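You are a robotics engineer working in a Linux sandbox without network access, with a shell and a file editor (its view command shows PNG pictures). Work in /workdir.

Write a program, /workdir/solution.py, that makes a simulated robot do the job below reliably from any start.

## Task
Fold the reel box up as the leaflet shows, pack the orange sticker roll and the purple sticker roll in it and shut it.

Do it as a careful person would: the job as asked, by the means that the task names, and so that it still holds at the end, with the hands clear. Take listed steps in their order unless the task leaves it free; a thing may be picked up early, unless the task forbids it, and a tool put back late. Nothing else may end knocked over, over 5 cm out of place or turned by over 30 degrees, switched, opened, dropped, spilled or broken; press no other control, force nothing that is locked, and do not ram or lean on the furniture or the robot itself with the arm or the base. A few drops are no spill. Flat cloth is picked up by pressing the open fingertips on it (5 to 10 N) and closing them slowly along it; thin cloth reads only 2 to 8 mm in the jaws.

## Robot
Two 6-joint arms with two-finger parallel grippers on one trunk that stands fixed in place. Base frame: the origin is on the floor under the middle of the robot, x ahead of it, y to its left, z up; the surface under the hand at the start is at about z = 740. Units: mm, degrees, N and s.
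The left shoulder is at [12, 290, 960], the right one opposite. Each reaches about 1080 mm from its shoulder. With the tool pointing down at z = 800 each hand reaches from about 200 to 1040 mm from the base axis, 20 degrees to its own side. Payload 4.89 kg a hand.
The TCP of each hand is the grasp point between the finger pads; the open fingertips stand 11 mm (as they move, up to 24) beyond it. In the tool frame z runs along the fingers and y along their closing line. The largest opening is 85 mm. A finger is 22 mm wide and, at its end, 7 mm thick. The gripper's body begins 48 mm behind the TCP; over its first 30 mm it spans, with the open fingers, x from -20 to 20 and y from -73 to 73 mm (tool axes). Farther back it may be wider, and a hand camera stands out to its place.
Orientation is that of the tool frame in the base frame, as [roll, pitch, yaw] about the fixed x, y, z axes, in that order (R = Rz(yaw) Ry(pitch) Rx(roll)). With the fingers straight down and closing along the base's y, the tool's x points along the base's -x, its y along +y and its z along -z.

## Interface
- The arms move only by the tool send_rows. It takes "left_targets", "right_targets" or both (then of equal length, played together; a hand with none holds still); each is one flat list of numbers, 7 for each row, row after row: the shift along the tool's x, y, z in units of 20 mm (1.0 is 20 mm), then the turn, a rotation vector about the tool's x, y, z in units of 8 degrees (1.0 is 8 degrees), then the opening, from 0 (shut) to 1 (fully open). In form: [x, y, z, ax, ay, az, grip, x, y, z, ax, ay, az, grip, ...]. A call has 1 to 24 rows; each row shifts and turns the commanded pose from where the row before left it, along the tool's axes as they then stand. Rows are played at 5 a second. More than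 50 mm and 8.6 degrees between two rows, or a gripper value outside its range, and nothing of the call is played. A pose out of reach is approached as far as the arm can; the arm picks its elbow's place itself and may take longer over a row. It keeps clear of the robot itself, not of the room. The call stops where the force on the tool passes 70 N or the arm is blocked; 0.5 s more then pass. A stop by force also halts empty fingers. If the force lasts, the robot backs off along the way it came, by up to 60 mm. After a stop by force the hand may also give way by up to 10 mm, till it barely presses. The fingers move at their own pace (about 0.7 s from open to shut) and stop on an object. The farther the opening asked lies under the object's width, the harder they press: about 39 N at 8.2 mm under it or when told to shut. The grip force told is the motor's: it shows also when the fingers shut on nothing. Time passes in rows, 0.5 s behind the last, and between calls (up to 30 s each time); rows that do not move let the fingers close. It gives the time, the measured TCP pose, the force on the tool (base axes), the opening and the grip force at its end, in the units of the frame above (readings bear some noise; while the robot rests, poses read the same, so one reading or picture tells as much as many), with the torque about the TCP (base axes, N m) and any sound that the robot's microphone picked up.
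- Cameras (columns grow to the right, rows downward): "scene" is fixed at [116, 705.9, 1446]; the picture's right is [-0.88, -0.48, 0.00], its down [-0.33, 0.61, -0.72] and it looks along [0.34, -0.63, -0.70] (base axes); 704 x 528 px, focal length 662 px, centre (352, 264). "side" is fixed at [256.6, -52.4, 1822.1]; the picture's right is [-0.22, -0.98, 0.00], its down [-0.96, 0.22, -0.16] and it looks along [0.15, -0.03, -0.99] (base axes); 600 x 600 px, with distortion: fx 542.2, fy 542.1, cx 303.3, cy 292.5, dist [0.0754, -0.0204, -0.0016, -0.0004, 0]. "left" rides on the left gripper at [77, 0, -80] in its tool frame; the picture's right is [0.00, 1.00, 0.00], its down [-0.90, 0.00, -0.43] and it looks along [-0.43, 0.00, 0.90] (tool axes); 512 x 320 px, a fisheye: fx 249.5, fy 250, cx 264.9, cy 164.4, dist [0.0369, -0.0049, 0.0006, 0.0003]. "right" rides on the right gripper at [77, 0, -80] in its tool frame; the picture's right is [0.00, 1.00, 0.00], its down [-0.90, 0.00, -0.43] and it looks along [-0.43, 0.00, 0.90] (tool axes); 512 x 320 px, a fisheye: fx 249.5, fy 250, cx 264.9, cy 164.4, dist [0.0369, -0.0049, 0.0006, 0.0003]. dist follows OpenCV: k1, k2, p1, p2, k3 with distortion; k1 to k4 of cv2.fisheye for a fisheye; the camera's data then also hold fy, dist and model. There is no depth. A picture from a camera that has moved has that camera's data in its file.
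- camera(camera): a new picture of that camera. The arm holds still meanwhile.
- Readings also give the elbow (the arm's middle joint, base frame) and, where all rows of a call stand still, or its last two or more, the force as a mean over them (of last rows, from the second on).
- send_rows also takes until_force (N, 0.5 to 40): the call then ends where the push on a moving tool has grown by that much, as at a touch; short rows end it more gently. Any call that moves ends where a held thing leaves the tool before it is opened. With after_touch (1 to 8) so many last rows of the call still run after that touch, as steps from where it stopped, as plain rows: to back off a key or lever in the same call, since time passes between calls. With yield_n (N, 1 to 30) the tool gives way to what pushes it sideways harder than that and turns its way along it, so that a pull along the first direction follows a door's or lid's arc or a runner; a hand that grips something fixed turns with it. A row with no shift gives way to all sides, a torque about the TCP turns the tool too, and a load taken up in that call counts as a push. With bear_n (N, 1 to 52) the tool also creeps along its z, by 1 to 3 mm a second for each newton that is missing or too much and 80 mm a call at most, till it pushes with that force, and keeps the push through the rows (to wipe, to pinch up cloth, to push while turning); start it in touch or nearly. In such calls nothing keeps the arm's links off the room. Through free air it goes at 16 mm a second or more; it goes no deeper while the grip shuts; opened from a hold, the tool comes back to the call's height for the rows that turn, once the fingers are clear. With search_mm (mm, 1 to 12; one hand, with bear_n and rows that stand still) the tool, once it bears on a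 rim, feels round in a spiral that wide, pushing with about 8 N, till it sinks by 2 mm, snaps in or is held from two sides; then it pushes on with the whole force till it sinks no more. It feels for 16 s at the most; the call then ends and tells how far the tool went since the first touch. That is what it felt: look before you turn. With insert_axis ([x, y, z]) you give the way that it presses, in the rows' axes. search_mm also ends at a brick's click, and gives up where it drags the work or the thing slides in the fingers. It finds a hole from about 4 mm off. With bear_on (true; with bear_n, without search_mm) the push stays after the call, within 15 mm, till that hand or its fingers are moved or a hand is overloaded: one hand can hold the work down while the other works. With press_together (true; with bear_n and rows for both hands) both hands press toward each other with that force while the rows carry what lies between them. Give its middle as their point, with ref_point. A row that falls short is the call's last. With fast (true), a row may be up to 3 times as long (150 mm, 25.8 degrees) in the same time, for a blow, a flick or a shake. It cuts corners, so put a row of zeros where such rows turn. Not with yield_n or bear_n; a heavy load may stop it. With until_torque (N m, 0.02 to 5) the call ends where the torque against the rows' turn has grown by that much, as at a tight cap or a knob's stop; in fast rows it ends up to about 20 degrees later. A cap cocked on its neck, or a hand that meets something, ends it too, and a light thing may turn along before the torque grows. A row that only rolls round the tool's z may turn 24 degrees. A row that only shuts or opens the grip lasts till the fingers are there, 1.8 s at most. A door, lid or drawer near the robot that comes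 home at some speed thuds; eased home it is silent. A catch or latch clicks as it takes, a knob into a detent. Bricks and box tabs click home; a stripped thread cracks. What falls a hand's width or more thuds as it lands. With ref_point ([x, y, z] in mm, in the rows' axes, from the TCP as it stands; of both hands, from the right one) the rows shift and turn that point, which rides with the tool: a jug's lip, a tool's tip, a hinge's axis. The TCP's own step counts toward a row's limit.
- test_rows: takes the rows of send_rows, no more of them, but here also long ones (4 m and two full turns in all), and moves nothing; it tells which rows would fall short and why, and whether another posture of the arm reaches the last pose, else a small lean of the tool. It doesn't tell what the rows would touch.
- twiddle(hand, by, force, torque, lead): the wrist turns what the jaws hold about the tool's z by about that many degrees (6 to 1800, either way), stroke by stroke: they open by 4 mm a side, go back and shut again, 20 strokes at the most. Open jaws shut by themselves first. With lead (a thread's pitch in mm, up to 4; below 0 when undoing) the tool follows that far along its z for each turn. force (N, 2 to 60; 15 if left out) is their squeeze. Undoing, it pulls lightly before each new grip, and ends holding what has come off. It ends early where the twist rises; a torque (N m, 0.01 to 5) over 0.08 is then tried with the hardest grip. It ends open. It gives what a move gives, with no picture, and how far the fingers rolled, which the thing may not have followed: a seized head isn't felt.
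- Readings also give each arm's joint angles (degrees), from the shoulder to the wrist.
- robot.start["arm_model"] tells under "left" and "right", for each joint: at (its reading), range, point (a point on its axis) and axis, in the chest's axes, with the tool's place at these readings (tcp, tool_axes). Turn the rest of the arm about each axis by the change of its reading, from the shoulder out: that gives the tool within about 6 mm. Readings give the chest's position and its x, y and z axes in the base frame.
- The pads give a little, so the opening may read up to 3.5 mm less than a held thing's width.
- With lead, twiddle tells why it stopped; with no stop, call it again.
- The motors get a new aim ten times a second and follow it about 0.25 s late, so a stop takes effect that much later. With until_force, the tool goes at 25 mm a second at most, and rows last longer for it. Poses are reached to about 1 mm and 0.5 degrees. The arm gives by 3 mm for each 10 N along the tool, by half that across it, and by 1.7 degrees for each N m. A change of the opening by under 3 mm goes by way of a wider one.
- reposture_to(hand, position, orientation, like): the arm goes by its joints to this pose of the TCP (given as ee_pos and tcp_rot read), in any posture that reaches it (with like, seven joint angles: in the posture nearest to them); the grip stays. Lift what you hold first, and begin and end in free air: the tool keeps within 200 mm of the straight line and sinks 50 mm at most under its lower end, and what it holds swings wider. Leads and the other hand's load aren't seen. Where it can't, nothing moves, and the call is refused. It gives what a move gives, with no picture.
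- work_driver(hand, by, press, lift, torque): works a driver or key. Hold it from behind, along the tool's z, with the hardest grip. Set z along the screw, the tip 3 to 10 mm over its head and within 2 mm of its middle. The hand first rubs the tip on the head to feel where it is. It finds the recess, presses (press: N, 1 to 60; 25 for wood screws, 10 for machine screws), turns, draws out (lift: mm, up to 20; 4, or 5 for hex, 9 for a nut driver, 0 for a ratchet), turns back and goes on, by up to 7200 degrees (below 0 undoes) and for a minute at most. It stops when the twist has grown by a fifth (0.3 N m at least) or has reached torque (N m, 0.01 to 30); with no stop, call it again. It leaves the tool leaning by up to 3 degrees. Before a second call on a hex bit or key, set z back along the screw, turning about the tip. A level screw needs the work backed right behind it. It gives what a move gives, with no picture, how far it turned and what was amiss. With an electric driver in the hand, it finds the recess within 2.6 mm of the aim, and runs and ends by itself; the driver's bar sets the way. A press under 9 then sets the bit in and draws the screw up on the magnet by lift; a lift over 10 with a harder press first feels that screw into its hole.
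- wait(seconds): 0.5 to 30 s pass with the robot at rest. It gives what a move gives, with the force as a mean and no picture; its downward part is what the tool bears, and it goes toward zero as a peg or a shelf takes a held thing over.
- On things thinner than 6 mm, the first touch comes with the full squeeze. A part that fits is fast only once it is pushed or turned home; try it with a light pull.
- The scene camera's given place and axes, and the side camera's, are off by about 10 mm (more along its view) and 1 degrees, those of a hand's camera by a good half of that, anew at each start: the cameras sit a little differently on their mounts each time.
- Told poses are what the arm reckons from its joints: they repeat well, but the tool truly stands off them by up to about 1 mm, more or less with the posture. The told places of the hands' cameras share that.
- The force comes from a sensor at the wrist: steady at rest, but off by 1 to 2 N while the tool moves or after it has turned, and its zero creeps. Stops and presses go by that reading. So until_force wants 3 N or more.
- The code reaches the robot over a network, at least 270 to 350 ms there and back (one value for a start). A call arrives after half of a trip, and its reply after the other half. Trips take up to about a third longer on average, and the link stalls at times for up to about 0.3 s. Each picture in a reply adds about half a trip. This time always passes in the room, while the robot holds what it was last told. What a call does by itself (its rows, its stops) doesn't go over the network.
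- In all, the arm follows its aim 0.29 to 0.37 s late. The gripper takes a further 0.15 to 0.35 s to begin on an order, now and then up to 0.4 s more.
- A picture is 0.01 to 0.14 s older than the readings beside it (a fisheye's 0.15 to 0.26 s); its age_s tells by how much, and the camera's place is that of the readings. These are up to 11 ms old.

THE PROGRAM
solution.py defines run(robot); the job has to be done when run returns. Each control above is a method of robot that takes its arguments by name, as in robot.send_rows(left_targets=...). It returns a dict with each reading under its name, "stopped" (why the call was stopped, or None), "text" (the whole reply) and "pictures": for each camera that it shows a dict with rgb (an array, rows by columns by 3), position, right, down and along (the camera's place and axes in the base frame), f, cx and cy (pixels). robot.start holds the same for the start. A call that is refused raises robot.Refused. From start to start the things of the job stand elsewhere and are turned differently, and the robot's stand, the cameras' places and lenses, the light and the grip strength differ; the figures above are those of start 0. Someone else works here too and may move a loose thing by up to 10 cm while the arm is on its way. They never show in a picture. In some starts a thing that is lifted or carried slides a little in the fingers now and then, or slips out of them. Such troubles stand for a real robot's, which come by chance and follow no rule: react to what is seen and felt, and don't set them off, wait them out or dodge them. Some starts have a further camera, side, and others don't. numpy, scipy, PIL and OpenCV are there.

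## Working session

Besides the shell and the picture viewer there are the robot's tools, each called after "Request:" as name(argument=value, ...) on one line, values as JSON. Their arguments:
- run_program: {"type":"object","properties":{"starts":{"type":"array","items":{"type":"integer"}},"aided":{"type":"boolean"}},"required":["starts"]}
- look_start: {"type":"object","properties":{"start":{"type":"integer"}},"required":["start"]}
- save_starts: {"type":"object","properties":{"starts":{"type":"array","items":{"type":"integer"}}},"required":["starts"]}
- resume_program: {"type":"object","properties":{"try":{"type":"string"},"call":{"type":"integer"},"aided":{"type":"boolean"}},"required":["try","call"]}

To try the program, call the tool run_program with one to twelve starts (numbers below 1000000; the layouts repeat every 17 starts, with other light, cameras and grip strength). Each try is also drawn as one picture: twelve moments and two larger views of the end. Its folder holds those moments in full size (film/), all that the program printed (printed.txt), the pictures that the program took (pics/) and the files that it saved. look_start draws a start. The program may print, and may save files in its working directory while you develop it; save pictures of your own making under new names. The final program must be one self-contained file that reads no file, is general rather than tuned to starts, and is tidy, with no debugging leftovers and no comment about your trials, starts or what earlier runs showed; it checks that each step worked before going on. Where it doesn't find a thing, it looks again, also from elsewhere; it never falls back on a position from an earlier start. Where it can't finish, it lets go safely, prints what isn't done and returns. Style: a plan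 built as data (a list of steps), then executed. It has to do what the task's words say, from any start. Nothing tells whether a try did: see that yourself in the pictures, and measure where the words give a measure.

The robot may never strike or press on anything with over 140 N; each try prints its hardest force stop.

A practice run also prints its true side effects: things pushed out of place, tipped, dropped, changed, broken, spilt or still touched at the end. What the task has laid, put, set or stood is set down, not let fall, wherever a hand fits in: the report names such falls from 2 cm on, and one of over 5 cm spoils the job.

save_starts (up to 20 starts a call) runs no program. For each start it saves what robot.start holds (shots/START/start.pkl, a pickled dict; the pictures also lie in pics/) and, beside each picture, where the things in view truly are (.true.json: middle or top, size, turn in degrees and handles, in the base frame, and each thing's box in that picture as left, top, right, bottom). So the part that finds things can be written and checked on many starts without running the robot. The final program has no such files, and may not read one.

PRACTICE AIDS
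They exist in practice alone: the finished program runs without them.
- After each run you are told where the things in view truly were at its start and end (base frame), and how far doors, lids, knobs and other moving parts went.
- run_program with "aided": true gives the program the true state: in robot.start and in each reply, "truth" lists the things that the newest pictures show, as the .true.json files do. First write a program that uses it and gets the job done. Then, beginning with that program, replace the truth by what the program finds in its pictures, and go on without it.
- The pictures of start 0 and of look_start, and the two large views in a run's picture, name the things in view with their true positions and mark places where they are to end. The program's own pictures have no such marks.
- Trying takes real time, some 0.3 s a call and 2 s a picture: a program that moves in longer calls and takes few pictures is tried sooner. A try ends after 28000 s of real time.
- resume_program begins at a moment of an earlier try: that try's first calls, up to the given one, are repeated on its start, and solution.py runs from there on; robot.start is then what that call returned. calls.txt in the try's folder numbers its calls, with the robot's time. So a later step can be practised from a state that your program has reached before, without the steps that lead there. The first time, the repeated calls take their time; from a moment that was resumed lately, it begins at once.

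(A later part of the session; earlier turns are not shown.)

```bash
cd /workdir && cat src/c_see.py src/d_room.py
```

```text
# ----------------------------------------------------------------------- seeing

class Camera:
    """What is learnt about a hand's camera: its colour cast and how it sits on its mount."""

    def __init__(self):
        self.table_tint = None
        self.mount = np.zeros(6)


def greenest_tint(tints):
    """The tint round which the greenest pixels cluster."""
    pale = tints.sum(axis=1)
    tint = np.median(tints[pale <= np.percentile(pale, 8)], axis=0)
    for _ in range(3):
        tint = np.median(tints[np.linalg.norm(tints - tint, axis=1) < 0.08], axis=0)
    return tint


class View:
    """A picture of a hand's camera, with its pixels sorted by colour."""

    def __init__(self, picture, camera):
        self.camera, self.picture = camera, picture
        rgb = cv2.GaussianBlur(picture["rgb"].astype(np.float32), (0, 0), 0.8) + 4
        tint = np.log(rgb[..., ::2] / rgb[..., 1:2])
        lit = rgb.max(axis=2) > 38
        if camera.table_tint is None:
            camera.table_tint = greenest_tint(tint[lit])
        red, blue = np.moveaxis(tint - camera.table_tint, 2, 0)
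        self.table = lit & (red < 0.12) & (blue < 0.15) & (red + blue < 0.2)
        self.rolls = {"orange": lit & (red > 0.55) & (blue < -0.36),
                      "purple": lit & (red > 0.35) & (blue > 0.4)}
        self.card = lit & (red > 0.26) & (blue < -0.02) & ~self.rolls["orange"]
        self.evidence = self.card.astype(np.float32) - self.table
        self.warmth = rgb[..., 0] - rgb[..., 1] * np.float32(np.exp(camera.table_tint[0] + 0.19))

    def project(self, points):
        shot, mount = self.picture, self.camera.mount
        axes = np.column_stack([shot["right"], shot["down"], shot["along"]])
        seen = ((points - np.asarray(shot["position"])) @ axes - mount[:3]) \
            @ Rotation.from_rotvec(mount[3:], degrees=True).as_matrix()
        radius = np.hypot(seen[..., 0], seen[..., 1]) + 1e-9
        angle = np.minimum(np.arctan2(radius, seen[..., 2]), 1.6)
        scale = angle * np.polyval([*shot["dist"][::-1], 1], angle ** 2) / radius
        return seen[..., :2] * scale[..., None] * (shot["f"], shot["fy"]) + (shot["cx"], shot["cy"])

    def silhouette(self, rim_points):
        mask = np.zeros(self.card.shape, np.uint8)
        for outline in np.split(np.int32(self.project(rim_points) * 8), RIM_ENDS):
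            cv2.fillPoly(mask, [outline], 1, shift=3)
        return mask

    def edges(self, box, reach):
        """Pair the box's outline against the table with edges seen within reach pixels.

        Gives the samples' indices, the card faces they lie on, the outward directions,
        the pixels seen, and how many samples the picture speaks against.
        """
        points, ways, normals = box.rim()
        mask, centre = self.silhouette(points), self.project(points)
        across = (self.project(points + ways) - centre)[:, ::-1] * (1, -1)
        index = np.tile(np.flatnonzero(np.linalg.norm(across, axis=1) > 0.2), 2)
        out = across[index] / np.linalg.norm(across[index], axis=1)[:, None]
        out[len(index) // 2:] *= -1
        thickness = self.project(points + normals * HALF_CARD)[index] - centre[index]
        face = np.sign(np.sum(thickness * out, axis=1))[:, None]
        start = centre[index] + face * thickness

        def profile(image, steps):
            return sample(image, start[:, None] + out[:, None] * np.reshape(steps, (1, -1, 1)))

        outline = profile(mask.astype(np.float32), [1.8, 3, 5]).max(axis=1) < 0.3
        index, face, out, start = index[outline], face[outline], out[outline], start[outline]
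        steps = np.arange(-reach - 4, reach + 5)
        kind, warmth = profile(self.evidence, steps), profile(self.warmth, steps)
        slope = warmth[:, 2:-4] - warmth[:, 4:-2]
        valid = (kind[:, 1:-7] + kind[:, :-8] > 1) & (kind[:, 7:-1] + kind[:, 8:] < -1)
        best = np.argmax(valid * slope[:, 1:-1] / (1 + (steps[4:-4] / reach) ** 2), axis=1)
        before, peak, after = (slope[np.arange(len(best)), best + k] for k in range(3))
        found = valid[np.arange(len(best)), best] & (2 * peak > before + after)
        offset = best - reach + np.clip(
            (after - before) / np.maximum(4 * peak - 2 * before - 2 * after, 1e-3), -1, 1)
        against = (kind[:, reach] < -0.5) | (kind[:, -reach - 1] > 0.5)
        seen = start + out * offset[:, None]
        return index[found], face[found], out[found], seen[found], int(against.sum())


def sample(image, pixels):
    if not pixels.size:
        return np.zeros(pixels.shape[:-1])
    return cv2.remap(image, pixels.astype(np.float32), None, cv2.INTER_LINEAR)


def overlap(views, box):
    """Card pixels less table pixels within the box's silhouette."""
    points = box.rim()[0]
    return sum(np.vdot(view.silhouette(points), view.evidence) for view in views)


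def climb(score, start, steps, rounds=4):
    """Pattern search for the highest score, with steps that halve."""
    best, top = np.array(start, float), score(start)
    for step in np.outer(0.5 ** np.arange(rounds), steps):
        for _ in range(12):
            tries = best + np.vstack([np.diag(step), -np.diag(step)])
            scores = [score(values) for values in tries]
            if max(scores) <= top:
                break
            best, top = tries[np.argmax(scores)], max(scores)
    return best, top


def fit_edges(views, box, creases=(), cameras=(), reaches=(10, 5, 3), trust=20.0):
    """Fit the box's place, the given creases and the given cameras' mounts to the edges seen.

    Gives the box and the share of its outline that agrees with the pictures.
    """
    prior = np.concatenate([box.place, [box.folds[name] for name in creases],
                            np.zeros(6 * len(cameras))])
    spread = np.concatenate([[trust, trust, trust / 2], np.full(len(creases), 15),
                             np.tile([5, 5, 5, 0.6, 0.6, 0.6], len(cameras))])
    values = np.concatenate([prior[:3 + len(creases)], *(camera.mount for camera in cameras)])

    def apply(guess):
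        for camera, mount in zip(cameras, guess[3 + len(creases):].reshape(-1, 6)):
            camera.mount = mount
        return box.at(guess[:3]).folded(dict(zip(creases, guess[3:])))

    def misses(guess):
        points, _, normals = apply(guess).rim()
        return np.concatenate([
            np.sum((view.project(points[index] + face * normals[index] * HALF_CARD) - seen) * out, axis=1)
            for view, (index, face, out, seen, _) in zip(views, pairs)])

    def cost(guess):
        miss = misses(guess) / (reach / 4)
        return np.concatenate([np.sign(miss) * np.sqrt(np.log1p(miss ** 2)) / 2, (guess - prior) / spread])

    for reach in reaches:
        pairs = [view.edges(apply(values), reach) for view in views]
        values = least_squares(cost, values, x_scale=spread, max_nfev=25).x
    agreeing = np.sum(np.abs(misses(values)) < 1.6)
    return apply(values), agreeing / (agreeing + sum(pair[-1] for pair in pairs) + 5)


def measure(views, box, creases):
    """Find how far the given creases are folded, starting from what the box expects."""
    box, _ = fit_edges(views, box)
    for name in creases:
        trials = {box.folded({name: box.folds[name] + change}): abs(change) for change in range(-120, 49, 6)}
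        box = max(trials, key=lambda trial: overlap(views, trial) - 0.6 * trials[trial])
    return fit_edges(views, box, creases, reaches=(7, 4, 3))


# -------------------------------------------------------------------------- room

CELL, CORNER = 3.0, np.array([100.0, -800.0])
GRID = np.stack([*np.meshgrid(np.arange(CORNER[0], 1300, CELL), np.arange(CORNER[1], 1000, CELL),
                              indexing="ij"), np.full((400, 600), TABLE)], axis=-1)
TABLE_THICKNESS, ROLL_RADIUS, ROLL_HEIGHT = 30.0, 27.0, 20.0


def disc(radius):
    return cv2.getStructuringElement(cv2.MORPH_ELLIPSE, (2 * round(radius / CELL) + 1,) * 2)


def on_grid(mask, pixels):
    return np.uint8(sample(mask.astype(np.float32), pixels) > 0.5)


def blobs(mask):
    """The outer contours of a mask's patches, the largest first."""
    contours, _ = cv2.findContours(mask, cv2.RETR_EXTERNAL, cv2.CHAIN_APPROX_NONE)
    return sorted(contours, key=cv2.contourArea, reverse=True)


def middle(contour):
    moments = cv2.moments(contour)
    return CORNER + CELL * np.array([moments["m01"], moments["m10"]]) / moments["m00"]


def distance_to(mask):
    return cv2.distanceTransform(np.uint8(mask == 0), cv2.DIST_L2, 5) * CELL


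def look_up(field, points):
    cell = np.int32(np.round((points[..., :2] - CORNER) / CELL))
    return field[np.clip(cell[..., 0], 0, field.shape[0] - 1), np.clip(cell[..., 1], 0, field.shape[1] - 1)]


class Room:
    """A map of the table top: how far each place is from its edge and from what stands on it."""

    def __init__(self, views):
        bare, solid, card, rolls = np.zeros((4, *GRID.shape[:2]), np.uint8)
        for view in views:
            pixels = view.project(GRID)
            green = cv2.morphologyEx(on_grid(view.table, pixels), cv2.MORPH_OPEN, disc(6))
            bare |= green
            solid |= green & on_grid(view.table, view.project(GRID - (0, 0, TABLE_THICKNESS)))
            card |= on_grid(view.card, pixels)
            rolls |= on_grid(view.rolls["orange"] | view.rolls["purple"], pixels)
        patches = [patch for patch in blobs(solid) if cv2.contourArea(patch) * CELL ** 2 > 10000]
        if not patches:
            raise Trouble("the table is not in sight")
        self.top = cv2.fillConvexPoly(np.zeros_like(bare), cv2.convexHull(np.vstack(patches)), 1)
        self.card = cv2.morphologyEx(card & self.top & (1 - bare), cv2.MORPH_OPEN, disc(20))
        self.unknown = self.top & (1 - bare) & (1 - cv2.dilate(rolls, disc(15)))
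        self.inside = distance_to(1 - self.top) - distance_to(self.top)
        self.clear = None

    def mark_obstacles(self, box):
        """Whatever hides the table, apart from the box and the rolls, is an obstacle."""
        covered = np.zeros_like(self.top)
        for outline in np.split((box.rim()[0][:, 1::-1] - CORNER[::-1]) / CELL, RIM_ENDS):
            cv2.fillPoly(covered, [np.int32(outline)], 1)
        hidden = self.unknown & (1 - cv2.dilate(covered, disc(9)))
        self.clear = distance_to(cv2.morphologyEx(hidden, cv2.MORPH_OPEN, disc(15)))


def find_roll(views, colour, room):
    """The middle of the roll of that colour, from the view that shows it best, or None."""
    found = []
    for view in views:
        mask = on_grid(view.rolls[colour], view.project(GRID + (0, 0, ROLL_HEIGHT / 2)))
        for blob in blobs(cv2.morphologyEx(mask, cv2.MORPH_CLOSE, disc(6)))[:6]:
            hull = cv2.convexHull(blob)
            size = np.sqrt(cv2.contourArea(hull) / np.pi) * CELL
            roundness = size / (cv2.minEnclosingCircle(hull)[1] * CELL)
            if 0.75 < size / ROLL_RADIUS < 1.4 and roundness > 0.7 and look_up(room.inside, middle(hull)) > 0:
                found.append((roundness, middle(hull)))
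    return max(found, key=lambda entry: entry[0])[1] if found else None


def find_box(views, box, room):
    """The place at which the box, folded as it is, best covers the card that is seen."""
    patches = blobs(room.card)
    if not patches:
        raise Trouble("no card is in sight")
    centre = box.at((0, 0, 0)).rim()[0].mean(axis=0)

    def placed(values):
        return box.at((*(values[:2] - (turn((0, 0, 1), values[2]) @ centre)[:2]), values[2]))

    def score(values):
        return overlap(views, placed(values))

    starts = sorted(((*middle(patches[0]), yaw) for yaw in range(-180, 180, 15)), key=score)[-6:]
    return placed(max((climb(score, start, (24, 24, 8)) for start in starts), key=lambda found: found[1])[0])
```

```bash
cd /workdir && cat src/e_job.py src/f_skills.py
```

```text
# --------------------------------------------------------------------------- job

Stance = namedtuple("Stance", "role tip along camera_side opening", defaults=(DOWN, TO_ROBOT, 0.0))
Step = namedtuple("Step", "name act details ways folds", defaults=((), (), {}))
OTHER = {"lid": "front", "front": "lid"}
OWN_SIDE = {"lid": TO_LID, "front": TO_FRONT}
OVERVIEW = {"lid": (0, 200, 280), "front": (0, -100, 280)}
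SURVEYS = [[(650, 260, -160), (360, 260, -160)], [(560, 450, 0), (450, 50, -330)]]
SURVEY_HEIGHT, HOVER = 380, 90


def spread_over(places, mirror, local):
    """Where a direction of the box frame points for each of many places of the box."""
    cos, sin = cs(places[:, 2])
    x, y, z = mirror * local[0], local[1], local[2]
    return np.column_stack([cos * x - sin * y, sin * x + cos * y, np.full(len(places), z)])


def points_over(places, mirror, local):
    return spread_over(places, mirror, local) + places * (1, 1, 0) + (0, 0, TABLE)


class Job:
    """What is known of the table, the box and the rolls, and the moves that all steps share."""

    def __init__(self, robot):
        self.arms = Arms(robot)
        self.cameras = {hand: Camera() for hand in HANDS}
        self.box, self.room = Box((0, 0, 0)), None
        self.rolls, self.packed = {}, []

    def views(self, hands=HANDS):
        return [View(self.arms.picture(hand), self.cameras[hand]) for hand in hands]

    def move(self, step=40, swing=8, **paths):
        """Play paths that are given by the hands' roles."""
        self.arms.move({self.box.hands[role]: path for role, path in paths.items()}, step, swing)

    def force(self, role):
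        return self.arms.force(self.box.hands[role]) @ self.box.axes

    def rise(self, height, hands=HANDS):
        lifts = {hand: TABLE + height - tip_of(self.arms.aim[hand])[2] for hand in hands}
        paths = {hand: [self.arms.shifted(hand, (0, 0, lift))] for hand, lift in lifts.items() if lift > 5}
        if paths:
            self.arms.move(paths)

    # looking

    def survey(self, rows):
        """Pictures of the whole table from high above."""
        self.rise(SURVEY_HEIGHT - 80)
        views = []
        for x, *ys in rows:
            self.arms.travel({hand: [tool_pose((x, y, TABLE + SURVEY_HEIGHT), opening=FULL)]
                              for hand, y in zip(HANDS, ys)})
            views += self.views()
        return views

    def overview(self, camera_side=None):
        """Pictures of the box from above its two ends."""
        self.arms.travel({
            hand: [tool_pose(within_reach(hand, self.box.point(OVERVIEW[role])), DOWN,
                             self.box.axes @ OWN_SIDE[role] if camera_side is None else camera_side, FULL)]
            for role, hand in self.box.hands.items()})
        return self.views()

    def note_rolls(self, views):
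        """Take down where the rolls in these pictures lie; tell which they are."""
        found = {colour: find_roll(views, colour, self.room) for colour in views[0].rolls}
        found = {colour: spot for colour, spot in found.items() if spot is not None}
        self.rolls.update(found)
        return found

    def look(self, creases=()):
        """Find the box afresh and measure the given creases."""
        for search in (None, None, *SURVEYS):
            if search:
                views = self.survey(search)
                self.box = find_box(views, self.box, Room(views))
            views = self.overview()
            box, agreement = measure(views, self.box, creases)
            if agreement > 0.75:
                self.box = box
                self.note_rolls(views)
                return
            self.box = self.box.at(climb(lambda place: overlap(views, self.box.at(place)),
                                         self.box.place, (32, 32, 8), rounds=5)[0])
        raise Trouble("the box does not look as it should")

    def glance(self, role):
        """Make sure from close by that the box still lies where it was seen."""
        box, agreement = fit_edges(self.views([self.box.hands[role]]), self.box, trust=5)
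        if agreement < 0.55 or np.linalg.norm(box.place[:2] - self.box.place[:2]) > 6:
            raise Trouble("the box has moved")

    # making room

    def roll_gap(self, points):
        gaps = [np.linalg.norm(points[..., :2] - spot, axis=-1) - ROLL_RADIUS
                for colour, spot in self.rolls.items() if colour not in self.packed]
        return np.minimum.reduce([np.full(points.shape[:-1], 999.0), *gaps])

    def stance_margin(self, places, stance):
        """How much room and reach a stance has to spare, for each of many places of the box."""
        tips = points_over(places, self.box.mirror, stance.tip)
        along = spread_over(places, self.box.mirror, unit(stance.along))
        margins = [reach_margin(self.box.hands[stance.role], tips, along) - 12,
                   look_up(self.room.clear, tips) - 50]
        if stance.tip[2] < 35:
            margins.append(self.roll_gap(tips) - 16)
        if stance.tip[2] < 5:
            margins.append(look_up(self.room.inside, tips))
        return np.minimum.reduce(margins)

    def way_margin(self, places, way):
        return np.minimum.reduce([self.stance_margin(places, stance) for stance in way])

    def box_gap(self, places):
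        """How far the box keeps from rolls and obstacles, for each of many places."""
        outline = cv2.convexHull(np.float32(self.box.local(self.box.rim()[0])[:, :2]))[:, 0]
        local = self.box.local(self.box.rim()[0])[::5] if len(places) < 20 else np.pad(outline, ((0, 0), (0, 1)))
        points = np.array([points_over(places, self.box.mirror, point) for point in local])
        return np.minimum(self.roll_gap(points), look_up(self.room.clear, points)).min(axis=0)

    def margins(self, places, steps):
        """For each step, the least margin of the steps up to it."""
        return np.minimum.accumulate([np.maximum.reduce([self.way_margin(places, way) for way in step.ways])
                                      for step in steps if step.ways])

    def best_place(self, steps):
        """The place, with a free way to it, at which most of the steps ahead have room."""
        shifts = np.mgrid[-240:241:10, -240:241:10, -45:46:5].reshape(3, -1).T
        places = self.box.place + shifts
        places = places[(self.box.mirror * cs(places[:, 2])[0] > 0.4) & (look_up(self.room.inside, places) > 90)]
        margins = self.margins(places, steps)
        effort = np.linalg.norm((places - self.box.place) * (1, 1, 3), axis=1)
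        merit = np.clip(margins, 0, 12).sum(axis=0) + 2 * np.minimum(margins[0], 20) - effort / 40
        least_gap = min(self.box_gap(self.box.place[None])[0] - 2, 12)
        for place in places[np.argsort(-merit)[:4000]]:
            if self.box_gap(np.linspace(self.box.place, place, 9)).min() >= least_gap:
                return place
        return self.box.place

    def make_room(self, steps):
        """Slide the empty box to a better place if the next step has no room where it lies."""
        for _ in range(3):
            here = self.margins(self.box.place[None], steps)[0, 0]
            if here >= 0 or self.packed:
                return
            place = self.best_place(steps)
            if self.margins(place[None], steps)[0, 0] < here + 5:
                return
            self.slide(place)

    def slide(self, place):
        """Press two fingertips on the base and take the box along."""
        places = np.array([self.box.place, place])
        role = max(OTHER, key=lambda role: min(self.stance_margin(places, Stance(role, (0, 0, 90))).min(), 40)
                   + (role == "front"))
        stance = Stance(role, (0, 0, -3), opening=60)
        self.stand_aside(OTHER[role], places[:, 1])
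        self.take_stances([stance])
        with suppress(Trouble):
            self.move(10, 2, **{role: [self.box.at(place).tool(*stance[1:])]})
        self.rise(HOVER)
        self.box = self.box.at(place)
        self.look()

    def stand_aside(self, role, busy_ys):
        hand = self.box.hands[role]
        y = max(busy_ys) + 300 if hand == "left" else max(min(busy_ys) - 300, -430)
        self.arms.travel({hand: [tool_pose(within_reach(hand, np.array([480, y, TABLE + 320])), opening=FULL)]})

    # beginning and ending a step

    def take_stances(self, stances):
        """Hover, check on the box, then lower the hands, feeling for anything in their way."""
        def poses(height):
            return {self.box.hands[role]: [self.box.tool((x, y, height(z)), *rest)]
                    for role, (x, y, z), *rest in stances}

        if not self.arms.travel(poses(lambda z: max(z + 50, HOVER))):
            raise Trouble("a hand cannot reach its place")
        self.glance(stances[0].role)
        if self.arms.move(poses(lambda z: z + 20), until_force=8):
            raise Trouble("something lies under a hand")
        self.arms.move(poses(lambda z: z), step=6)

    def perform(self, steps):
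        """Do the first of these steps and check the folds that it is to make."""
        step = steps[0]
        if not step.ways:
            return step.act(self, *step.details)
        self.make_room(steps)
        way = max(step.ways, key=lambda way: min(self.way_margin(self.box.place[None], way)[0], 10))
        worker, holder = way[:2]
        self.take_stances([worker, holder])
        step.act(self, worker, *step.details)
        self.rise(HOVER)
        self.box = self.box.folded({name: expected for name, (_, expected, _) in step.folds.items()})
        self.look(list(step.folds))
        for name, (least, _, most) in step.folds.items():
            if not least <= self.box.folds[name] <= most:
                raise Trouble(f"the {name} stands at {self.box.folds[name]:.0f} degrees")

    def let_go(self):
        """Set down whatever a hand carries, open the fingers a little and lift the hands clear."""
        for hand in HANDS:
            width = self.arms.width(hand)
            if width > 1.5 and self.arms.aim[hand].opening < width - 1.5:
                if width > ROLL_RADIUS:
                    drop = self.arms.tip(hand)[2] - TABLE
                    self.arms.move({hand: [self.arms.shifted(hand, (0, 0, -drop))]}, step=3, until_force=4)
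                self.arms.move({hand: [self.arms.shifted(hand, opening=min(width + 15, FULL))] * 4})
        for _ in range(3):
            with suppress(Trouble):
                return self.rise(SURVEY_HEIGHT - 120)


# ----------------------------------------------------------------------- folding

FINGER = 11.0
SIGN = {"far": 1, "near": -1}


def find_things(job):
    """Map the table, find the blank and the rolls, and learn how the cameras sit."""
    views = []
    for rows in SURVEYS:
        views += job.survey(rows)
        job.room = Room(views)
        job.box, agreement = fit_edges(views, find_box(views, job.box, job.room), reaches=(14, 10))
        if len(job.note_rolls(views)) == 2:
            break
    for azimuth in (110, 180, 250):
        views += job.overview((*cs(azimuth), 0))
    job.box, agreement = fit_edges(views, job.box, (), list(job.cameras.values()), (14, 10, 6, 3, 3))
    if agreement < 0.8:
        raise Trouble("the blank is not clearly seen")
    job.room = Room(views)
    job.room.mark_obstacles(job.box)
    job.note_rolls(views)


def depth_of(name):
    panel = PANELS[name]
    return np.max((np.array(panel.outline) - panel.crease) @ panel.out)


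def skim(job, worker):
    """Feel gently for the table; give the height at which the fingertip just clears it."""
    def lower(height):
        job.move(**{worker.role: [job.box.tool((*worker.tip[:2], height), *worker[2:])]})

    idle = job.force(worker.role)[2]
    for height in np.arange(1, -5, -1.0):
        lower(height)
        if job.force(worker.role)[2] - idle > 1.8:
            break
    level = job.arms.tip(job.box.hands[worker.role])[2] - TABLE + 1.0
    if level > 3.2:
        raise Trouble("the fingertip has landed on the card")
    lower(level)
    return level


def sag(job, role, push):
    """How far the fingertip dips for each mm that it is held back when it pushes this way."""
    hand = job.box.hands[role]
    return 0.25 * max(unit(job.arms.tip(hand)[:2] - SHOULDER[hand]) @ (job.box.axes @ push)[:2], 0)


def fold_up(job, worker, name, overbend, seconds):
    """Lift a panel by friction on its edge, get under it, fold it well past its place and hold it."""
    role, depth = worker.role, depth_of(name)
    crease, out = (np.array([*pair, 0]) for pair in PANELS[name][1:3])
    level, dip, press = skim(job, worker), sag(job, role, -out), 3.0

    def finger(gap, height):
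        return job.box.tool(crease + out * (gap + FINGER) + (0, 0, height), DOWN, worker.camera_side)

    def on_edge(angle):
        cos, sin = cs(angle)
        return finger((depth - press) * cos, level + dip * press * cos + (depth - 5) * sin)

    def under_edge(angle):
        cos, sin = cs(angle)
        return finger((depth - 3) * cos + HALF_CARD * sin, max((depth - 5) * sin - 2, level + 1))

    def on_face(angle):
        cos, sin = cs(angle)
        radius = depth - (6 if name.endswith("side") else 8)
        return finger((depth if angle < 90 else radius) * cos + HALF_CARD * sin,
                      radius * sin + HALF_CARD * (1 - cos))

    if job.box.folds[name] < 10:
        idle, path = job.force(role), [finger(depth, level)]
        for _ in range(6):
            job.move(3, **{role: path + [on_edge(0)]})
            path, load = [], (job.force(role) - idle) @ out
            if load > 12 or press > 12:
                break
            press += min((15 - load) / 2.5, 3.5)
        job.move(**{role: [on_edge(angle) for angle in range(6, 73, 6)] + [on_edge(72)] * 5
                    + [finger(depth / 2, depth + 4), finger(depth + 8, depth), finger(depth + 8, 12)]})
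        job.move(5, **{role: [finger(depth + 6, level + 1)]})
    job.move(**{role: [under_edge(angle) for angle in range(0, 49, 8)]
                + [on_face(angle) for angle in np.linspace(60, overbend, 14)]})
    job.arms.wait(seconds)
    job.move(**{role: [on_face(angle) for angle in np.linspace(min(overbend, 140), 50, 6)] + [finger(40, HOVER)]})


def ear_spot(side, end, angle):
    """Where the fingertip goes to hold an ear at that angle."""
    cos, sin = cs(angle)
    outward = -40 * sin + HALF_CARD * cos + FINGER * np.clip(3 * cos, -1, 1)
    return SIGN[side] * (SIDE_X + 2 + outward), end * (EAR_Y + 40 * cos + HALF_CARD * sin + 12), 25


def fold_ear(job, worker, side, end):
    """Sweep an ear round, well past square, and hold it there."""
    def sweep(*angles):
        return [job.box.tool(ear_spot(side, end, angle)) for angle in np.linspace(*angles)]

    job.move(**{worker.role: sweep(-30, 160, 16)})
    job.arms.wait(3)
    job.move(**{worker.role: sweep(160, 100, 4) + [job.box.tool((*ear_spot(side, end, 100)[:2], HOVER))]})


def square_side(job, worker, side):
    """Push a side upright, which folding its ears has leant outward."""
    def finger(gap):
        return job.box.tool((SIGN[side] * (SIDE_X + HALF_CARD + FINGER + gap), 0, worker.tip[2]))

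    job.move(8, **{worker.role: [finger(-2)] * 6 + [finger(15)]})


def raise_front(job, worker):
    """Kink the front strip by its edge, then get under the kink and fold the strip up and in."""
    def finger(gap, height):
        return job.box.tool((0, FRONT_Y - FINGER - gap, height), DOWN, TO_FRONT)

    def on_arc(radius, angle, overlap_mm):
        cos, sin = cs(angle)
        return finger(radius * cos + HALF_CARD * sin, HALF_CARD + radius * sin - overlap_mm)

    level = skim(job, worker)
    job.move(4, front=[finger(101, level), finger(96.3, level + 4.5 * sag(job, "front", TO_LID))])
    job.move(front=[on_arc(96 - angle / 20, angle, 2.5) for angle in (6, 12, 20, 28, 36, 44)])
    job.arms.wait(2)
    job.move(front=[finger(110, 70), finger(110, 20), finger(108, level + 1)])
    job.move(front=[finger(94, level + 1)])
    job.move(12, front=[on_arc(93, angle, np.interp(angle, [50, 90], [16, 22])) for angle in range(20, 101, 10)]
             + [finger(-25, 60), finger(-25, 52)])
    job.arms.wait(5)
    job.move(front=[finger(0, 70), finger(30, 70), finger(70, 70), finger(80, 120)])


def astride(outer_y, inner_z, lean, opening=33):
    """Open fingers astride the front wall, by the outer tip's y and the inner tip's height."""
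    cos, sin = cs(lean)
    return (0, outer_y + opening * cos / 2, inner_z - opening * sin / 2), (0, sin, -cos), TO_ROBOT, opening


def roll_over(job, worker):
    """Turn the inner wall down over the ears, pinch it to the wall and press its tabs home."""
    def poses(*rows):
        return [job.box.tool(*astride(*row)) for row in rows]

    def on_top(height, opening=0):
        return job.box.tool((0, WALL_TOP_Y, height), opening=opening)

    clicks = job.arms.clicks
    job.move(10, front=poses((-170, 68, 20), (-130, 78, 20), (-105, 72, 20), (-90, 62, 20), (-82, 54, 20)))
    job.move(4, 4, front=poses((-81, 45, 15), (-81, 38, 8), (-81, 30, 0), (-81, 8, 0)))
    job.move(front=[pose for opening in (26, 20, 14) for pose in poses((-81, 8, 0, opening)) * 4]
             + [on_top(8, 4)] * 5)
    job.arms.wait(2)
    job.move(front=[on_top(8, 30)] * 5)
    job.move(20, front=[on_top(70, 30)] + [on_top(70)] * 5 + [on_top(55)])
    job.move(2, front=[on_top(41)])
    job.arms.wait(3)
    if job.arms.clicks == clicks and job.arms.tip(job.box.hands["front"])[2] > TABLE + 52:
        raise Trouble("the tabs have not gone home")


def at_flap(slope, flap_slope, opening, depth=12, chord=WALL + LID):
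    """Fingers over the flap, with the lid's front edge at that slope from the base's back edge."""
    (cos, sin), (flap_cos, flap_sin) = cs(slope), cs(flap_slope)
    tip = 0, BACK_Y + chord * cos + depth * flap_cos, HALF_CARD + chord * sin + depth * flap_sin
    return tip, (0, -flap_cos, -flap_sin), TO_ROBOT, opening


def raise_back(job, worker):
    """Pinch the flap and draw the lid up, taut, so that the back wall's crease takes the fold."""
    def pose(slope, *grip):
        return job.box.tool(*at_flap(slope, np.interp(slope, [4, 90], [65, 125]), *grip))

    folds = job.box.folds
    start = max(folds["back wall"] + folds["lid"] * LID / (WALL + LID), 0)
    job.move(lid=[pose(start, 40, 90), pose(start, 40, 50)])
    job.move(8, lid=[pose(start, 40)] + [pose(start, 0)] * 7)
    if job.arms.width(job.box.hands["lid"]) < 1:
        raise Trouble("the fingers have missed the flap")
    job.move(15, lid=[pose(slope, 0, 14) for slope in np.linspace(start + 10, 88, 9)])
    job.arms.wait(5)
    job.move(15, lid=[pose(slope, 0) for slope in (80, 70, 60, 52)])
    job.move(lid=[pose(52, 40)] * 5 + [pose(52, 40, 70)])


def behind_lid(slope, radius=78, lean=38, wall=90, gap=0):
    """Shut fingers on the lid's outer face, the lid at that slope and the back wall at that angle."""
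    (cos, sin), (tilt_cos, tilt_sin) = cs(slope), cs(slope + lean)
    off, up = HALF_CARD + FINGER * abs(tilt_sin) + gap, radius + FINGER * tilt_cos
    tip = (0, BACK_Y + WALL * cs(wall)[0] + up * cos + off * sin,
           HALF_CARD + WALL * cs(wall)[1] + up * sin - off * cos)
    return tip, (0, -cs(lean)[1], -cs(lean)[0]), TO_LID


def shut(job, worker):
    """Push the lid over, bend the flap in, guide it behind the front wall and press the lid down."""
    def push(*where):
        return job.box.tool(*behind_lid(*where))

    def guide(y, z):
        return job.box.tool((0, y, z), (0, cs(15)[1], -cs(15)[0]), TO_FRONT)

    def on_flap(slope, angle, depth, gap=0):
        (cos, sin), (flap_cos, flap_sin), off = cs(slope), cs(slope + angle), HALF_CARD + gap
        return guide(BACK_Y + LID * cos + depth * flap_cos + off * flap_sin - FINGER * cs(15)[0],
                     WALL + HALF_CARD + LID * sin + depth * flap_sin - off * flap_cos - FINGER * cs(15)[1])

    wall = min(job.box.folds["back wall"], 45)
    slope = min(wall + job.box.folds["lid"], 50)
    job.move(lid=[push(slope, 140, 45, wall, 35), push(slope, 80, 45, wall, 15)])
    job.move(10, 5, lid=[push(55, 80, 45, 50), push(75, 80, 40, 68), push(100, 78, 38, 88),
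                         push(115, 75), push(130, 73), push(140, 76), push(152)])
    job.move(front=[guide(WALL_TOP_Y, 58), guide(-130, 60), guide(-140, 140)])
    job.arms.wait(0.5)
    held_at = job.box.origin
    job.box, _ = fit_edges(job.views([job.box.hands["front"]]),
                           job.box.folded({"back wall": 90, "lid": 60}), ["lid", "flap"], trust=5)
    radius = 78 - np.clip(job.box.local(held_at)[1], 0, 6)
    job.move(front=[on_flap(152, 45, 32, 15)])
    job.move(6, front=[on_flap(152, angle, depth) for angle, depth in ((65, 32), (75, 31), (90, 29), (104, 27))])
    job.move(4, front=[on_flap(slope, 104, 26) for slope in (157, 162, 166)] + [guide(-78.5, 56)] * 3,
             lid=[push(slope, radius) for slope in (157, 162, 166, 169, 172, 174)])
    job.move(10, front=[guide(-90, 60), guide(-130, 90)])
    job.move(2, lid=[push(178, radius), push(182, radius)])
    job.arms.wait(2)
    job.move(lid=[push(160)])
```

```bash
cd /workdir && cat src/g_pack.py src/h_plan.py build.py dev/hook.py dev/verbose.py lg.sh
```

```text
# ----------------------------------------------------------------------- packing

GRASP_OPENING, GRASP_HEIGHT, LOW_CARRY, HIGH_CARRY = 76, 4, 32, 64


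def roll_pose(spot, height, azimuth, lean, opening):
    """The pose that holds a roll at spot with the fingertips at that height over the table."""
    side = np.array([*cs(azimuth), 0])
    along = DOWN - side * np.tan(np.radians(lean))
    tip = np.array([*spot, TABLE + height]) + side * (GRASP_HEIGHT - ROLL_HEIGHT / 2) * np.tan(np.radians(lean))
    return tool_pose(tip, along, side, 2 * ROLL_RADIUS)._replace(opening=opening)


def choose_grasp(job, colour):
    """The hand, azimuth and lean that leave the fingers and the hand most room at a roll."""
    spot, rim = job.rolls[colour], job.box.rim()[0]
    others = [other for name, other in job.rolls.items() if name != colour]
    lean = 12 if look_up(job.room.clear, spot) < 130 else 0
    fingers = [(x, y, 15) for x in (-11, 11) for y in (-50, 50)]
    body = [(0, -73, -50), (0, 73, -50), (100, -30, -80), (100, 30, -80), (-70, -30, -85), (-70, 30, -85)]

    def merit(grasp):
        hand, azimuth = grasp
        pose = roll_pose(spot, GRASP_HEIGHT, azimuth, lean, GRASP_OPENING)
        low, high = (pose.place + np.array(points) @ pose.axes.T for points in (fingers, body))
        gaps = [25, look_up(job.room.clear, np.vstack([low, high])).min(),
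                np.linalg.norm(np.vstack([low, high])[:, None] - rim, axis=2).min(),
                *(np.linalg.norm(low[:, :2] - other, axis=1).min() - ROLL_RADIUS for other in others)]
        reach = reach_margin(hand, np.array([*spot, TABLE + HOVER]), pose.axes[:, 2])
        return (min(gaps) + 2 * min(reach, 12) - abs(azimuth - 180) / 40
                - np.linalg.norm(spot - SHOULDER[hand]) / 100)

    return *max(((hand, azimuth) for hand in HANDS for azimuth in range(105, 256, 15)), key=merit), lean


def seek_roll(job, colour):
    if colour not in job.rolls and not any(colour in job.note_rolls(job.survey(rows)) for rows in SURVEYS):
        raise Trouble(f"the {colour} roll is not in sight")


def pick_roll(job, colour):
    """Hover over a roll till it is seen to lie under the hand, then grip it."""
    arms = job.arms
    hand, azimuth, lean = choose_grasp(job, colour)
    role = "lid" if hand == job.box.hands["lid"] else "front"
    job.stand_aside(OTHER[role], (job.rolls[colour][1], job.box.place[1]))

    def pose(height, opening=GRASP_OPENING):
        return roll_pose(job.rolls[colour], height, azimuth, lean, opening)

    for height, heights in ((150, (280, 150)), (45, (45,))):
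        if not arms.travel({hand: [pose(height) for height in heights]}):
            raise Trouble(f"the {colour} roll is out of reach")
        expected = job.rolls.pop(colour)
        if colour not in job.note_rolls(job.views([hand])) or np.linalg.norm(job.rolls[colour] - expected) > 15:
            raise Trouble(f"the {colour} roll has moved")
    if arms.move({hand: [pose(40), pose(GRASP_HEIGHT)]}, until_force=6):
        raise Trouble("something lies under a finger")
    arms.move({hand: [pose(GRASP_HEIGHT, 0)] * 7})
    if abs(arms.width(hand) - 2 * ROLL_RADIUS) > 7:
        raise Trouble(f"the fingers have missed the {colour} roll")
    return hand, azimuth, lean


def carry_path(box, start, goal):
    """Spots and heights that lead from start round the lid and over a wall to goal (box frame)."""
    x, y = start
    path = [(x, y, LOW_CARRY if max(abs(x), abs(y)) > 140 else HIGH_CARRY)]
    if y > 50 and np.hypot(x, y) > 80:
        x = np.copysign(max(abs(x), 170), x)
        path += [(x, y, LOW_CARRY), (x, 0, LOW_CARRY)]
        y = 0
    scale = min(140 / max(abs(x), abs(y), 1), 1)
    return path + [(x * scale, y * scale, path[-1][2]), (x * scale, y * scale, HIGH_CARRY), (*goal, HIGH_CARRY)]


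def pack(job, colour, goal):
    """Carry a roll low to the box, set it down on the box's floor and see that it lies there."""
    arms = job.arms
    seek_roll(job, colour)
    hand, azimuth, lean = pick_roll(job, colour)
    box = job.box
    square = np.degrees(np.arctan2(*(box.axes @ TO_ROBOT)[1::-1]))

    def pose(x, y, height, heading=square, opening=0):
        return roll_pose(box.point((x, y, 0))[:2], height, heading, lean, opening)

    path = carry_path(box, box.local(np.array([*job.rolls[colour], TABLE]))[:2], goal)
    arms.move({hand: [pose(*point, azimuth) for point in path[:-1]] + [pose(*path[-1])]}, step=25, swing=6)
    arms.wait(0.5)
    job.glance("lid" if hand == box.hands["lid"] else "front")
    floor = GRASP_HEIGHT + 2 * HALF_CARD
    if arms.move({hand: [pose(*goal, floor + 12)]}, until_force=5):
        arms.move({hand: [pose(*goal, HIGH_CARRY)] + [pose(*point, azimuth) for point in path[-2::-1]]}, step=25)
        raise Trouble(f"the {colour} roll meets something in the box")
    arms.move({hand: [pose(*goal, floor - 2)]}, step=2, until_force=4)
    arms.move({hand: [arms.shifted(hand, opening=2 * ROLL_RADIUS + 10)] * 5})
    job.rise(150, [hand])
    job.rolls.pop(colour)
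    job.look()
    if colour not in job.rolls or np.abs(job.box.local(np.array([*job.rolls[colour], TABLE]))).max() > 45:
        raise Trouble(f"the {colour} roll does not lie in the box")
    job.packed.append(colour)


# -------------------------------------------------------------------------- plan

TOUCH = 3.0


def holding(role, x, y, z=-10, lean_x=0.0, camera_side=None):
    """Shut fingers that press the box down, the hand leaning to its own side."""
    return Stance(role, (x, y, z), (lean_x, -0.45 * OWN_SIDE[role][1], -1), camera_side or OWN_SIDE[role])


def steadying(role):
    """Open fingers that press down the flat end of the blank on the hand's own side."""
    way = OWN_SIDE[role][1]
    return Stance(role, (0, 220 if role == "lid" else -155, -7), (0, -0.3 * way, -1), OWN_SIDE[role], FULL)


def side_step(side):
    sign = SIGN[side]
    ways = [(Stance(role, (140 * sign, 0, TOUCH)), holding(OTHER[role], -40 * sign, 0, -10, 0.2 * sign, TO_ROBOT))
            for role in ("front", "lid")]
    ears = {f"{side} {end} ear": (-80, -35, 30) for end in ("front", "back")}
    return Step(f"fold up the {side} side", fold_up, (f"{side} side", 167, 10), ways,
                {f"{side} side": (80, 91, 110), **ears})


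def ear_step(side, end):
    way = 1 if end == "back" else -1
    ways = [(Stance(role, (126 * SIGN[side], 116 * way, 25)), steadying(OTHER[role]),
             Stance(role, ear_spot(side, way, 20))) for role in (("lid", "front") if way > 0 else ("front",))]
    return Step(f"fold in the {side} {end} ear", fold_ear, (side, way), ways,
                {f"{side} {end} ear": (70, 90, 140), f"{side} side": (60, 86, 110)})


def square_step(side):
    ways = [(Stance(role, (112 * SIGN[side], 0, 35)), steadying(OTHER[role])) for role in ("front", "lid")]
    return Step(f"set the {side} side upright", square_side, (side,), ways, {f"{side} side": (84, 91, 105)})


def wing_step(side):
    sign = SIGN[side]
    way = Stance("lid", (126 * sign, 215, TOUCH)), holding("front", -25 * sign, 160)
    return Step(f"fold up the {side} wing", fold_up, (f"{side} wing", 164, 8), [way],
                {f"{side} wing": (85, 93, 115), "lid": (-10, 4, 30)})


PLAN = [
    Step("find the blank and the rolls", find_things),
    side_step("far"),
    side_step("near"),
    ear_step("far", "front"),
    ear_step("near", "front"),
    ear_step("far", "back"),
    ear_step("near", "back"),
    square_step("far"),
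    square_step("near"),
    Step("fold up the front wall", raise_front, (),
         [(Stance("front", (0, -198, TOUCH), DOWN, TO_FRONT), holding("lid", 0, 30))],
         {"front wall": (35, 50, 95), "wall top": (20, 42, 100), "inner wall": (-25, 2, 60)}),
    Step("roll the inner wall over and click its tabs in", roll_over, (),
         [(Stance("front", *astride(-210, 65, 20)), holding("lid", 0, 30))],
         {"front wall": (82, 90, 100), "wall top": (60, 90, 130), "inner wall": (60, 90, 130)}),
    wing_step("far"),
    wing_step("near"),
    Step("fold up the flap", fold_up, ("flap", 105, 2),
         [(Stance("lid", (0, 332, TOUCH), DOWN, TO_LID), holding("front", 0, 180))],
         {"flap": (42, 57, 80), "lid": (-10, 5, 30)}),
    Step("raise the back wall", raise_back, (),
         [(Stance("lid", *at_flap(4, 65, 40, 110)), holding("front", 0, 10, -7),
           Stance("lid", *at_flap(88, 125, 0)))],
         {"back wall": (20, 38, 70), "lid": (-15, 10, 35), "flap": (15, 46, 90)}),
    Step("pack the orange roll", pack, ("orange", (31.5, 0))),
    Step("pack the purple roll", pack, ("purple", (-31.5, 0))),
    Step("shut the lid", shut, (),
         [(Stance("lid", (0, 330, 200), (0, -0.5, -0.87), TO_LID),
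           Stance("front", (0, -76.5, 40), (0, 0.35, -1), TO_FRONT), Stance("lid", *behind_lid(50, 130, 45, 47, 40)))],
         {"back wall": (80, 89, 100), "lid": (82, 93, 105), "flap": (60, 87, 130)}),
]
ATTEMPTS = 4


def run(robot):
    job = Job(robot)
    for index, step in enumerate(PLAN):
        for attempt in range(ATTEMPTS):
            try:
                if attempt and job.room and job.room.clear is not None:
                    job.look(list(step.folds))
                job.perform(PLAN[index:])
                print("Done:", step.name)
                break
            except (Trouble, robot.Refused) as trouble:
                print(f"Trouble with '{step.name}': {trouble}")
                job.let_go()
        else:
            print("Not done:", "; ".join(step.name for step in PLAN[index:]))
            return
    print("The box is folded, packed and shut.")
import sys,glob,base64,zlib,py_compile
# build.py final | dev [stop] | resume RUN CALL [stop] ; extra files after --
a=sys.argv[1:]; extra=a[a.index('--')+1:] if '--' in a else []; a=a[:a.index('--')] if '--' in a else a
s=''.join(open(f).read() for f in sorted(glob.glob('src/*.py')))
if a[0]!='final':
    res=None; call=0
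    if a[0]=='resume':
        call=int(a[2]); res=base64.b64encode(zlib.compress(open(glob.glob(f'runs/{a[1]}*/state_{call}.pkl')[0],'rb').read())).decode(); a=a[2:]
    s+=f'\nRESUME={res!r}\nCALL0={call}\nSTOP={a[1] if len(a)>1 else 0}\n'+open('dev/hook.py').read()+''.join(open(f).read() for f in extra)
open('solution.py','w').write(s); py_compile.compile('solution.py',doraise=True); print(len(s.split('\n')),'lines')


# ---- development hook
import traceback as _tb, pickle as _pk, json as _js
_print=print
def print(*a):
    with open('log.txt','a') as f: _print(*a,file=f)
    if str(a[0]).startswith(('Trouble','Not done','The box')): _print(*a)
np.set_printoptions(precision=1,suppress=True,linewidth=200)
class _Proxy:
    def __init__(s,r): s.r=r; s.start=r.start; s.Refused=r.Refused; s.T={}; s.n=CALL0; s.t=0; s.note(r.start); s.n=CALL0
    def note(s,r):
        s.n+=1; s.t=r.get('t',s.t)
        for a in r.get('truth') or []: s.T[a['name'].replace('reel box ','')]=a
        odd=[l[:200] for l in r.get('text','').split('\n') if l and not l.startswith(('stops so far','taken','left_','right_','chest','t:','left joints','right joints'))]
        if odd and r is not s.start: print('   TEXT',s.n,s.t,odd)
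        return r
    def __getattr__(s,k): return lambda **kw:s.note(getattr(s.r,k)(**kw))
def _truth(job,name):
    m={'far':'right','near':'left'} if job.box.mirror>0 else {'far':'left','near':'right'}
    n=' '.join(m.get(w,w) for w in name.split()).replace('wing','lid wing').replace('flap','lid flap')
    return job.arms.robot.T.get(n,{}).get('now',np.nan)
def _wrap():
    look,slide,perform,fit,meas=Job.look,Job.slide,Job.perform,fit_edges,measure
    def measure2(v,b,c):
        r=meas(v,b,c); _S['q']=r[1]
        if r[1]<.8: print('   low agreement',round(r[1],2),r[0].place,{k:round(r[0].folds[k]) for k in c})
        return r
    globals()['measure']=measure2
    def look2(s,c=()):
        look(s,c); b=s.arms.robot.T.get('reel box'); e=s.box.place-[*b['centre'][:2],b['yaw']] if b else ''
        print(f"  look q{_S['q']:.2f}",s.box.place,e,*[f"{''.join(w[0] for w in k.split())}={s.box.folds[k]:.0f}/{_truth(s,k):.0f}" for k in c])
    def slide2(s,p): print('  slide',s.box.place,'->',p); slide(s,p)
    def perform2(s,steps):
        r=s.arms.robot; i=len(PLAN)-len(steps)
        print(f'# {i} {steps[0].name} call {r.n} t {r.t:.0f}', s.margins(s.box.place[None],steps)[0].round() if steps[0].ways else '')
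        if i: _pk.dump(dict(i=i,place=s.box.place,folds=s.box.folds,rolls=s.rolls,packed=s.packed,cams={h:vars(c) for h,c in s.cameras.items()},aim={h:tuple(p) for h,p in s.arms.aim.items()},clear=np.uint8(np.minimum(s.room.clear,250)),inside=np.int8(np.clip(s.room.inside,-120,120))),open(f'state_{r.n}.pkl','wb'))
        perform(s,steps)
    def glance2(s,role):
        def fit2(*a,**k):
            r=fit(*a,**k); print(f'  glance q{r[1]:.2f}',r[0].place-s.box.place); return r
        globals()['fit_edges']=fit2
        try: glance(s,role)
        finally: globals()['fit_edges']=fit
    glance=Job.glance
    Job.look,Job.slide,Job.perform,Job.glance=look2,slide2,perform2,glance2
    if RESUME:
        import base64,zlib
        st=_pk.loads(zlib.decompress(base64.b64decode(RESUME))); init=Job.__init__
        def init2(s,r):
            init(s,r); s.box=Box(st['place'],st['folds']); s.rolls=st['rolls']; s.packed=st['packed']
            for h in HANDS: vars(s.cameras[h]).update(st['cams'][h]); s.arms.aim[h]=Pose(*st['aim'][h])
            s.room=Room.__new__(Room); s.room.clear=np.float32(st['clear']); s.room.inside=np.float32(st['inside'])
        Job.__init__=init2; del PLAN[:st['i']]; PLAN[:0]=[Step('skip',lambda j:None)]*st['i']
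        Job.perform=lambda s,steps: None if steps[0].name=='skip' else perform2(s,steps)
    if STOP: del PLAN[STOP:]
_S={}; _run=run
def run(robot):
    _wrap()
    try: _run(_Proxy(robot))
    except Exception: print('Trouble: crash',_tb.format_exc()[-900:])
_move=Arms.move; _jinit=Job.__init__
def _jinit2(s,r): _jinit(s,r); _S['job']=s
Job.__init__=_jinit2
def _move2(s,paths,*a,**k):
    try: return _move(s,paths,*a,**k)
    finally:
        b=_S['job'].box
        if min(s.tip(h)[2] for h in paths)<TABLE+VH:
            T=s.robot.T; cur={''.join(w[0] for w in n.split()):round(v['now']) for n,v in T.items() if 'now' in v}
            if 'reel box' in T: cur['box']=tuple(round(v) for v in T['reel box']['centre'][:2])
            ch=' '.join(f'{n}={v}' for n,v in cur.items() if _S.get('a',{}).get(n,0)!=v); _S['a']=cur
            print('    ',s.robot.n,*[f"{h[0]} {b.local(s.tip(h))} e{(s.measured(h,0).place-s.aim[h].place)@b.axes} F{(s.force(h)@b.axes).round()} w{s.width(h):.0f}" for h in paths],ch)
Arms.move=_move2; VH=230
#!/bin/bash
d=$(ls -d runs/* | tail -1); [ -n "$1" ] && d=$(ls -d runs/$1* | tail -1); echo $d
grep -v "^Done" $d/log.txt | sed 's/ e\[[^]]*\]//g; s/  */ /g; s/; the commanded pose.*//' | cut -c1-${W:-150}
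```

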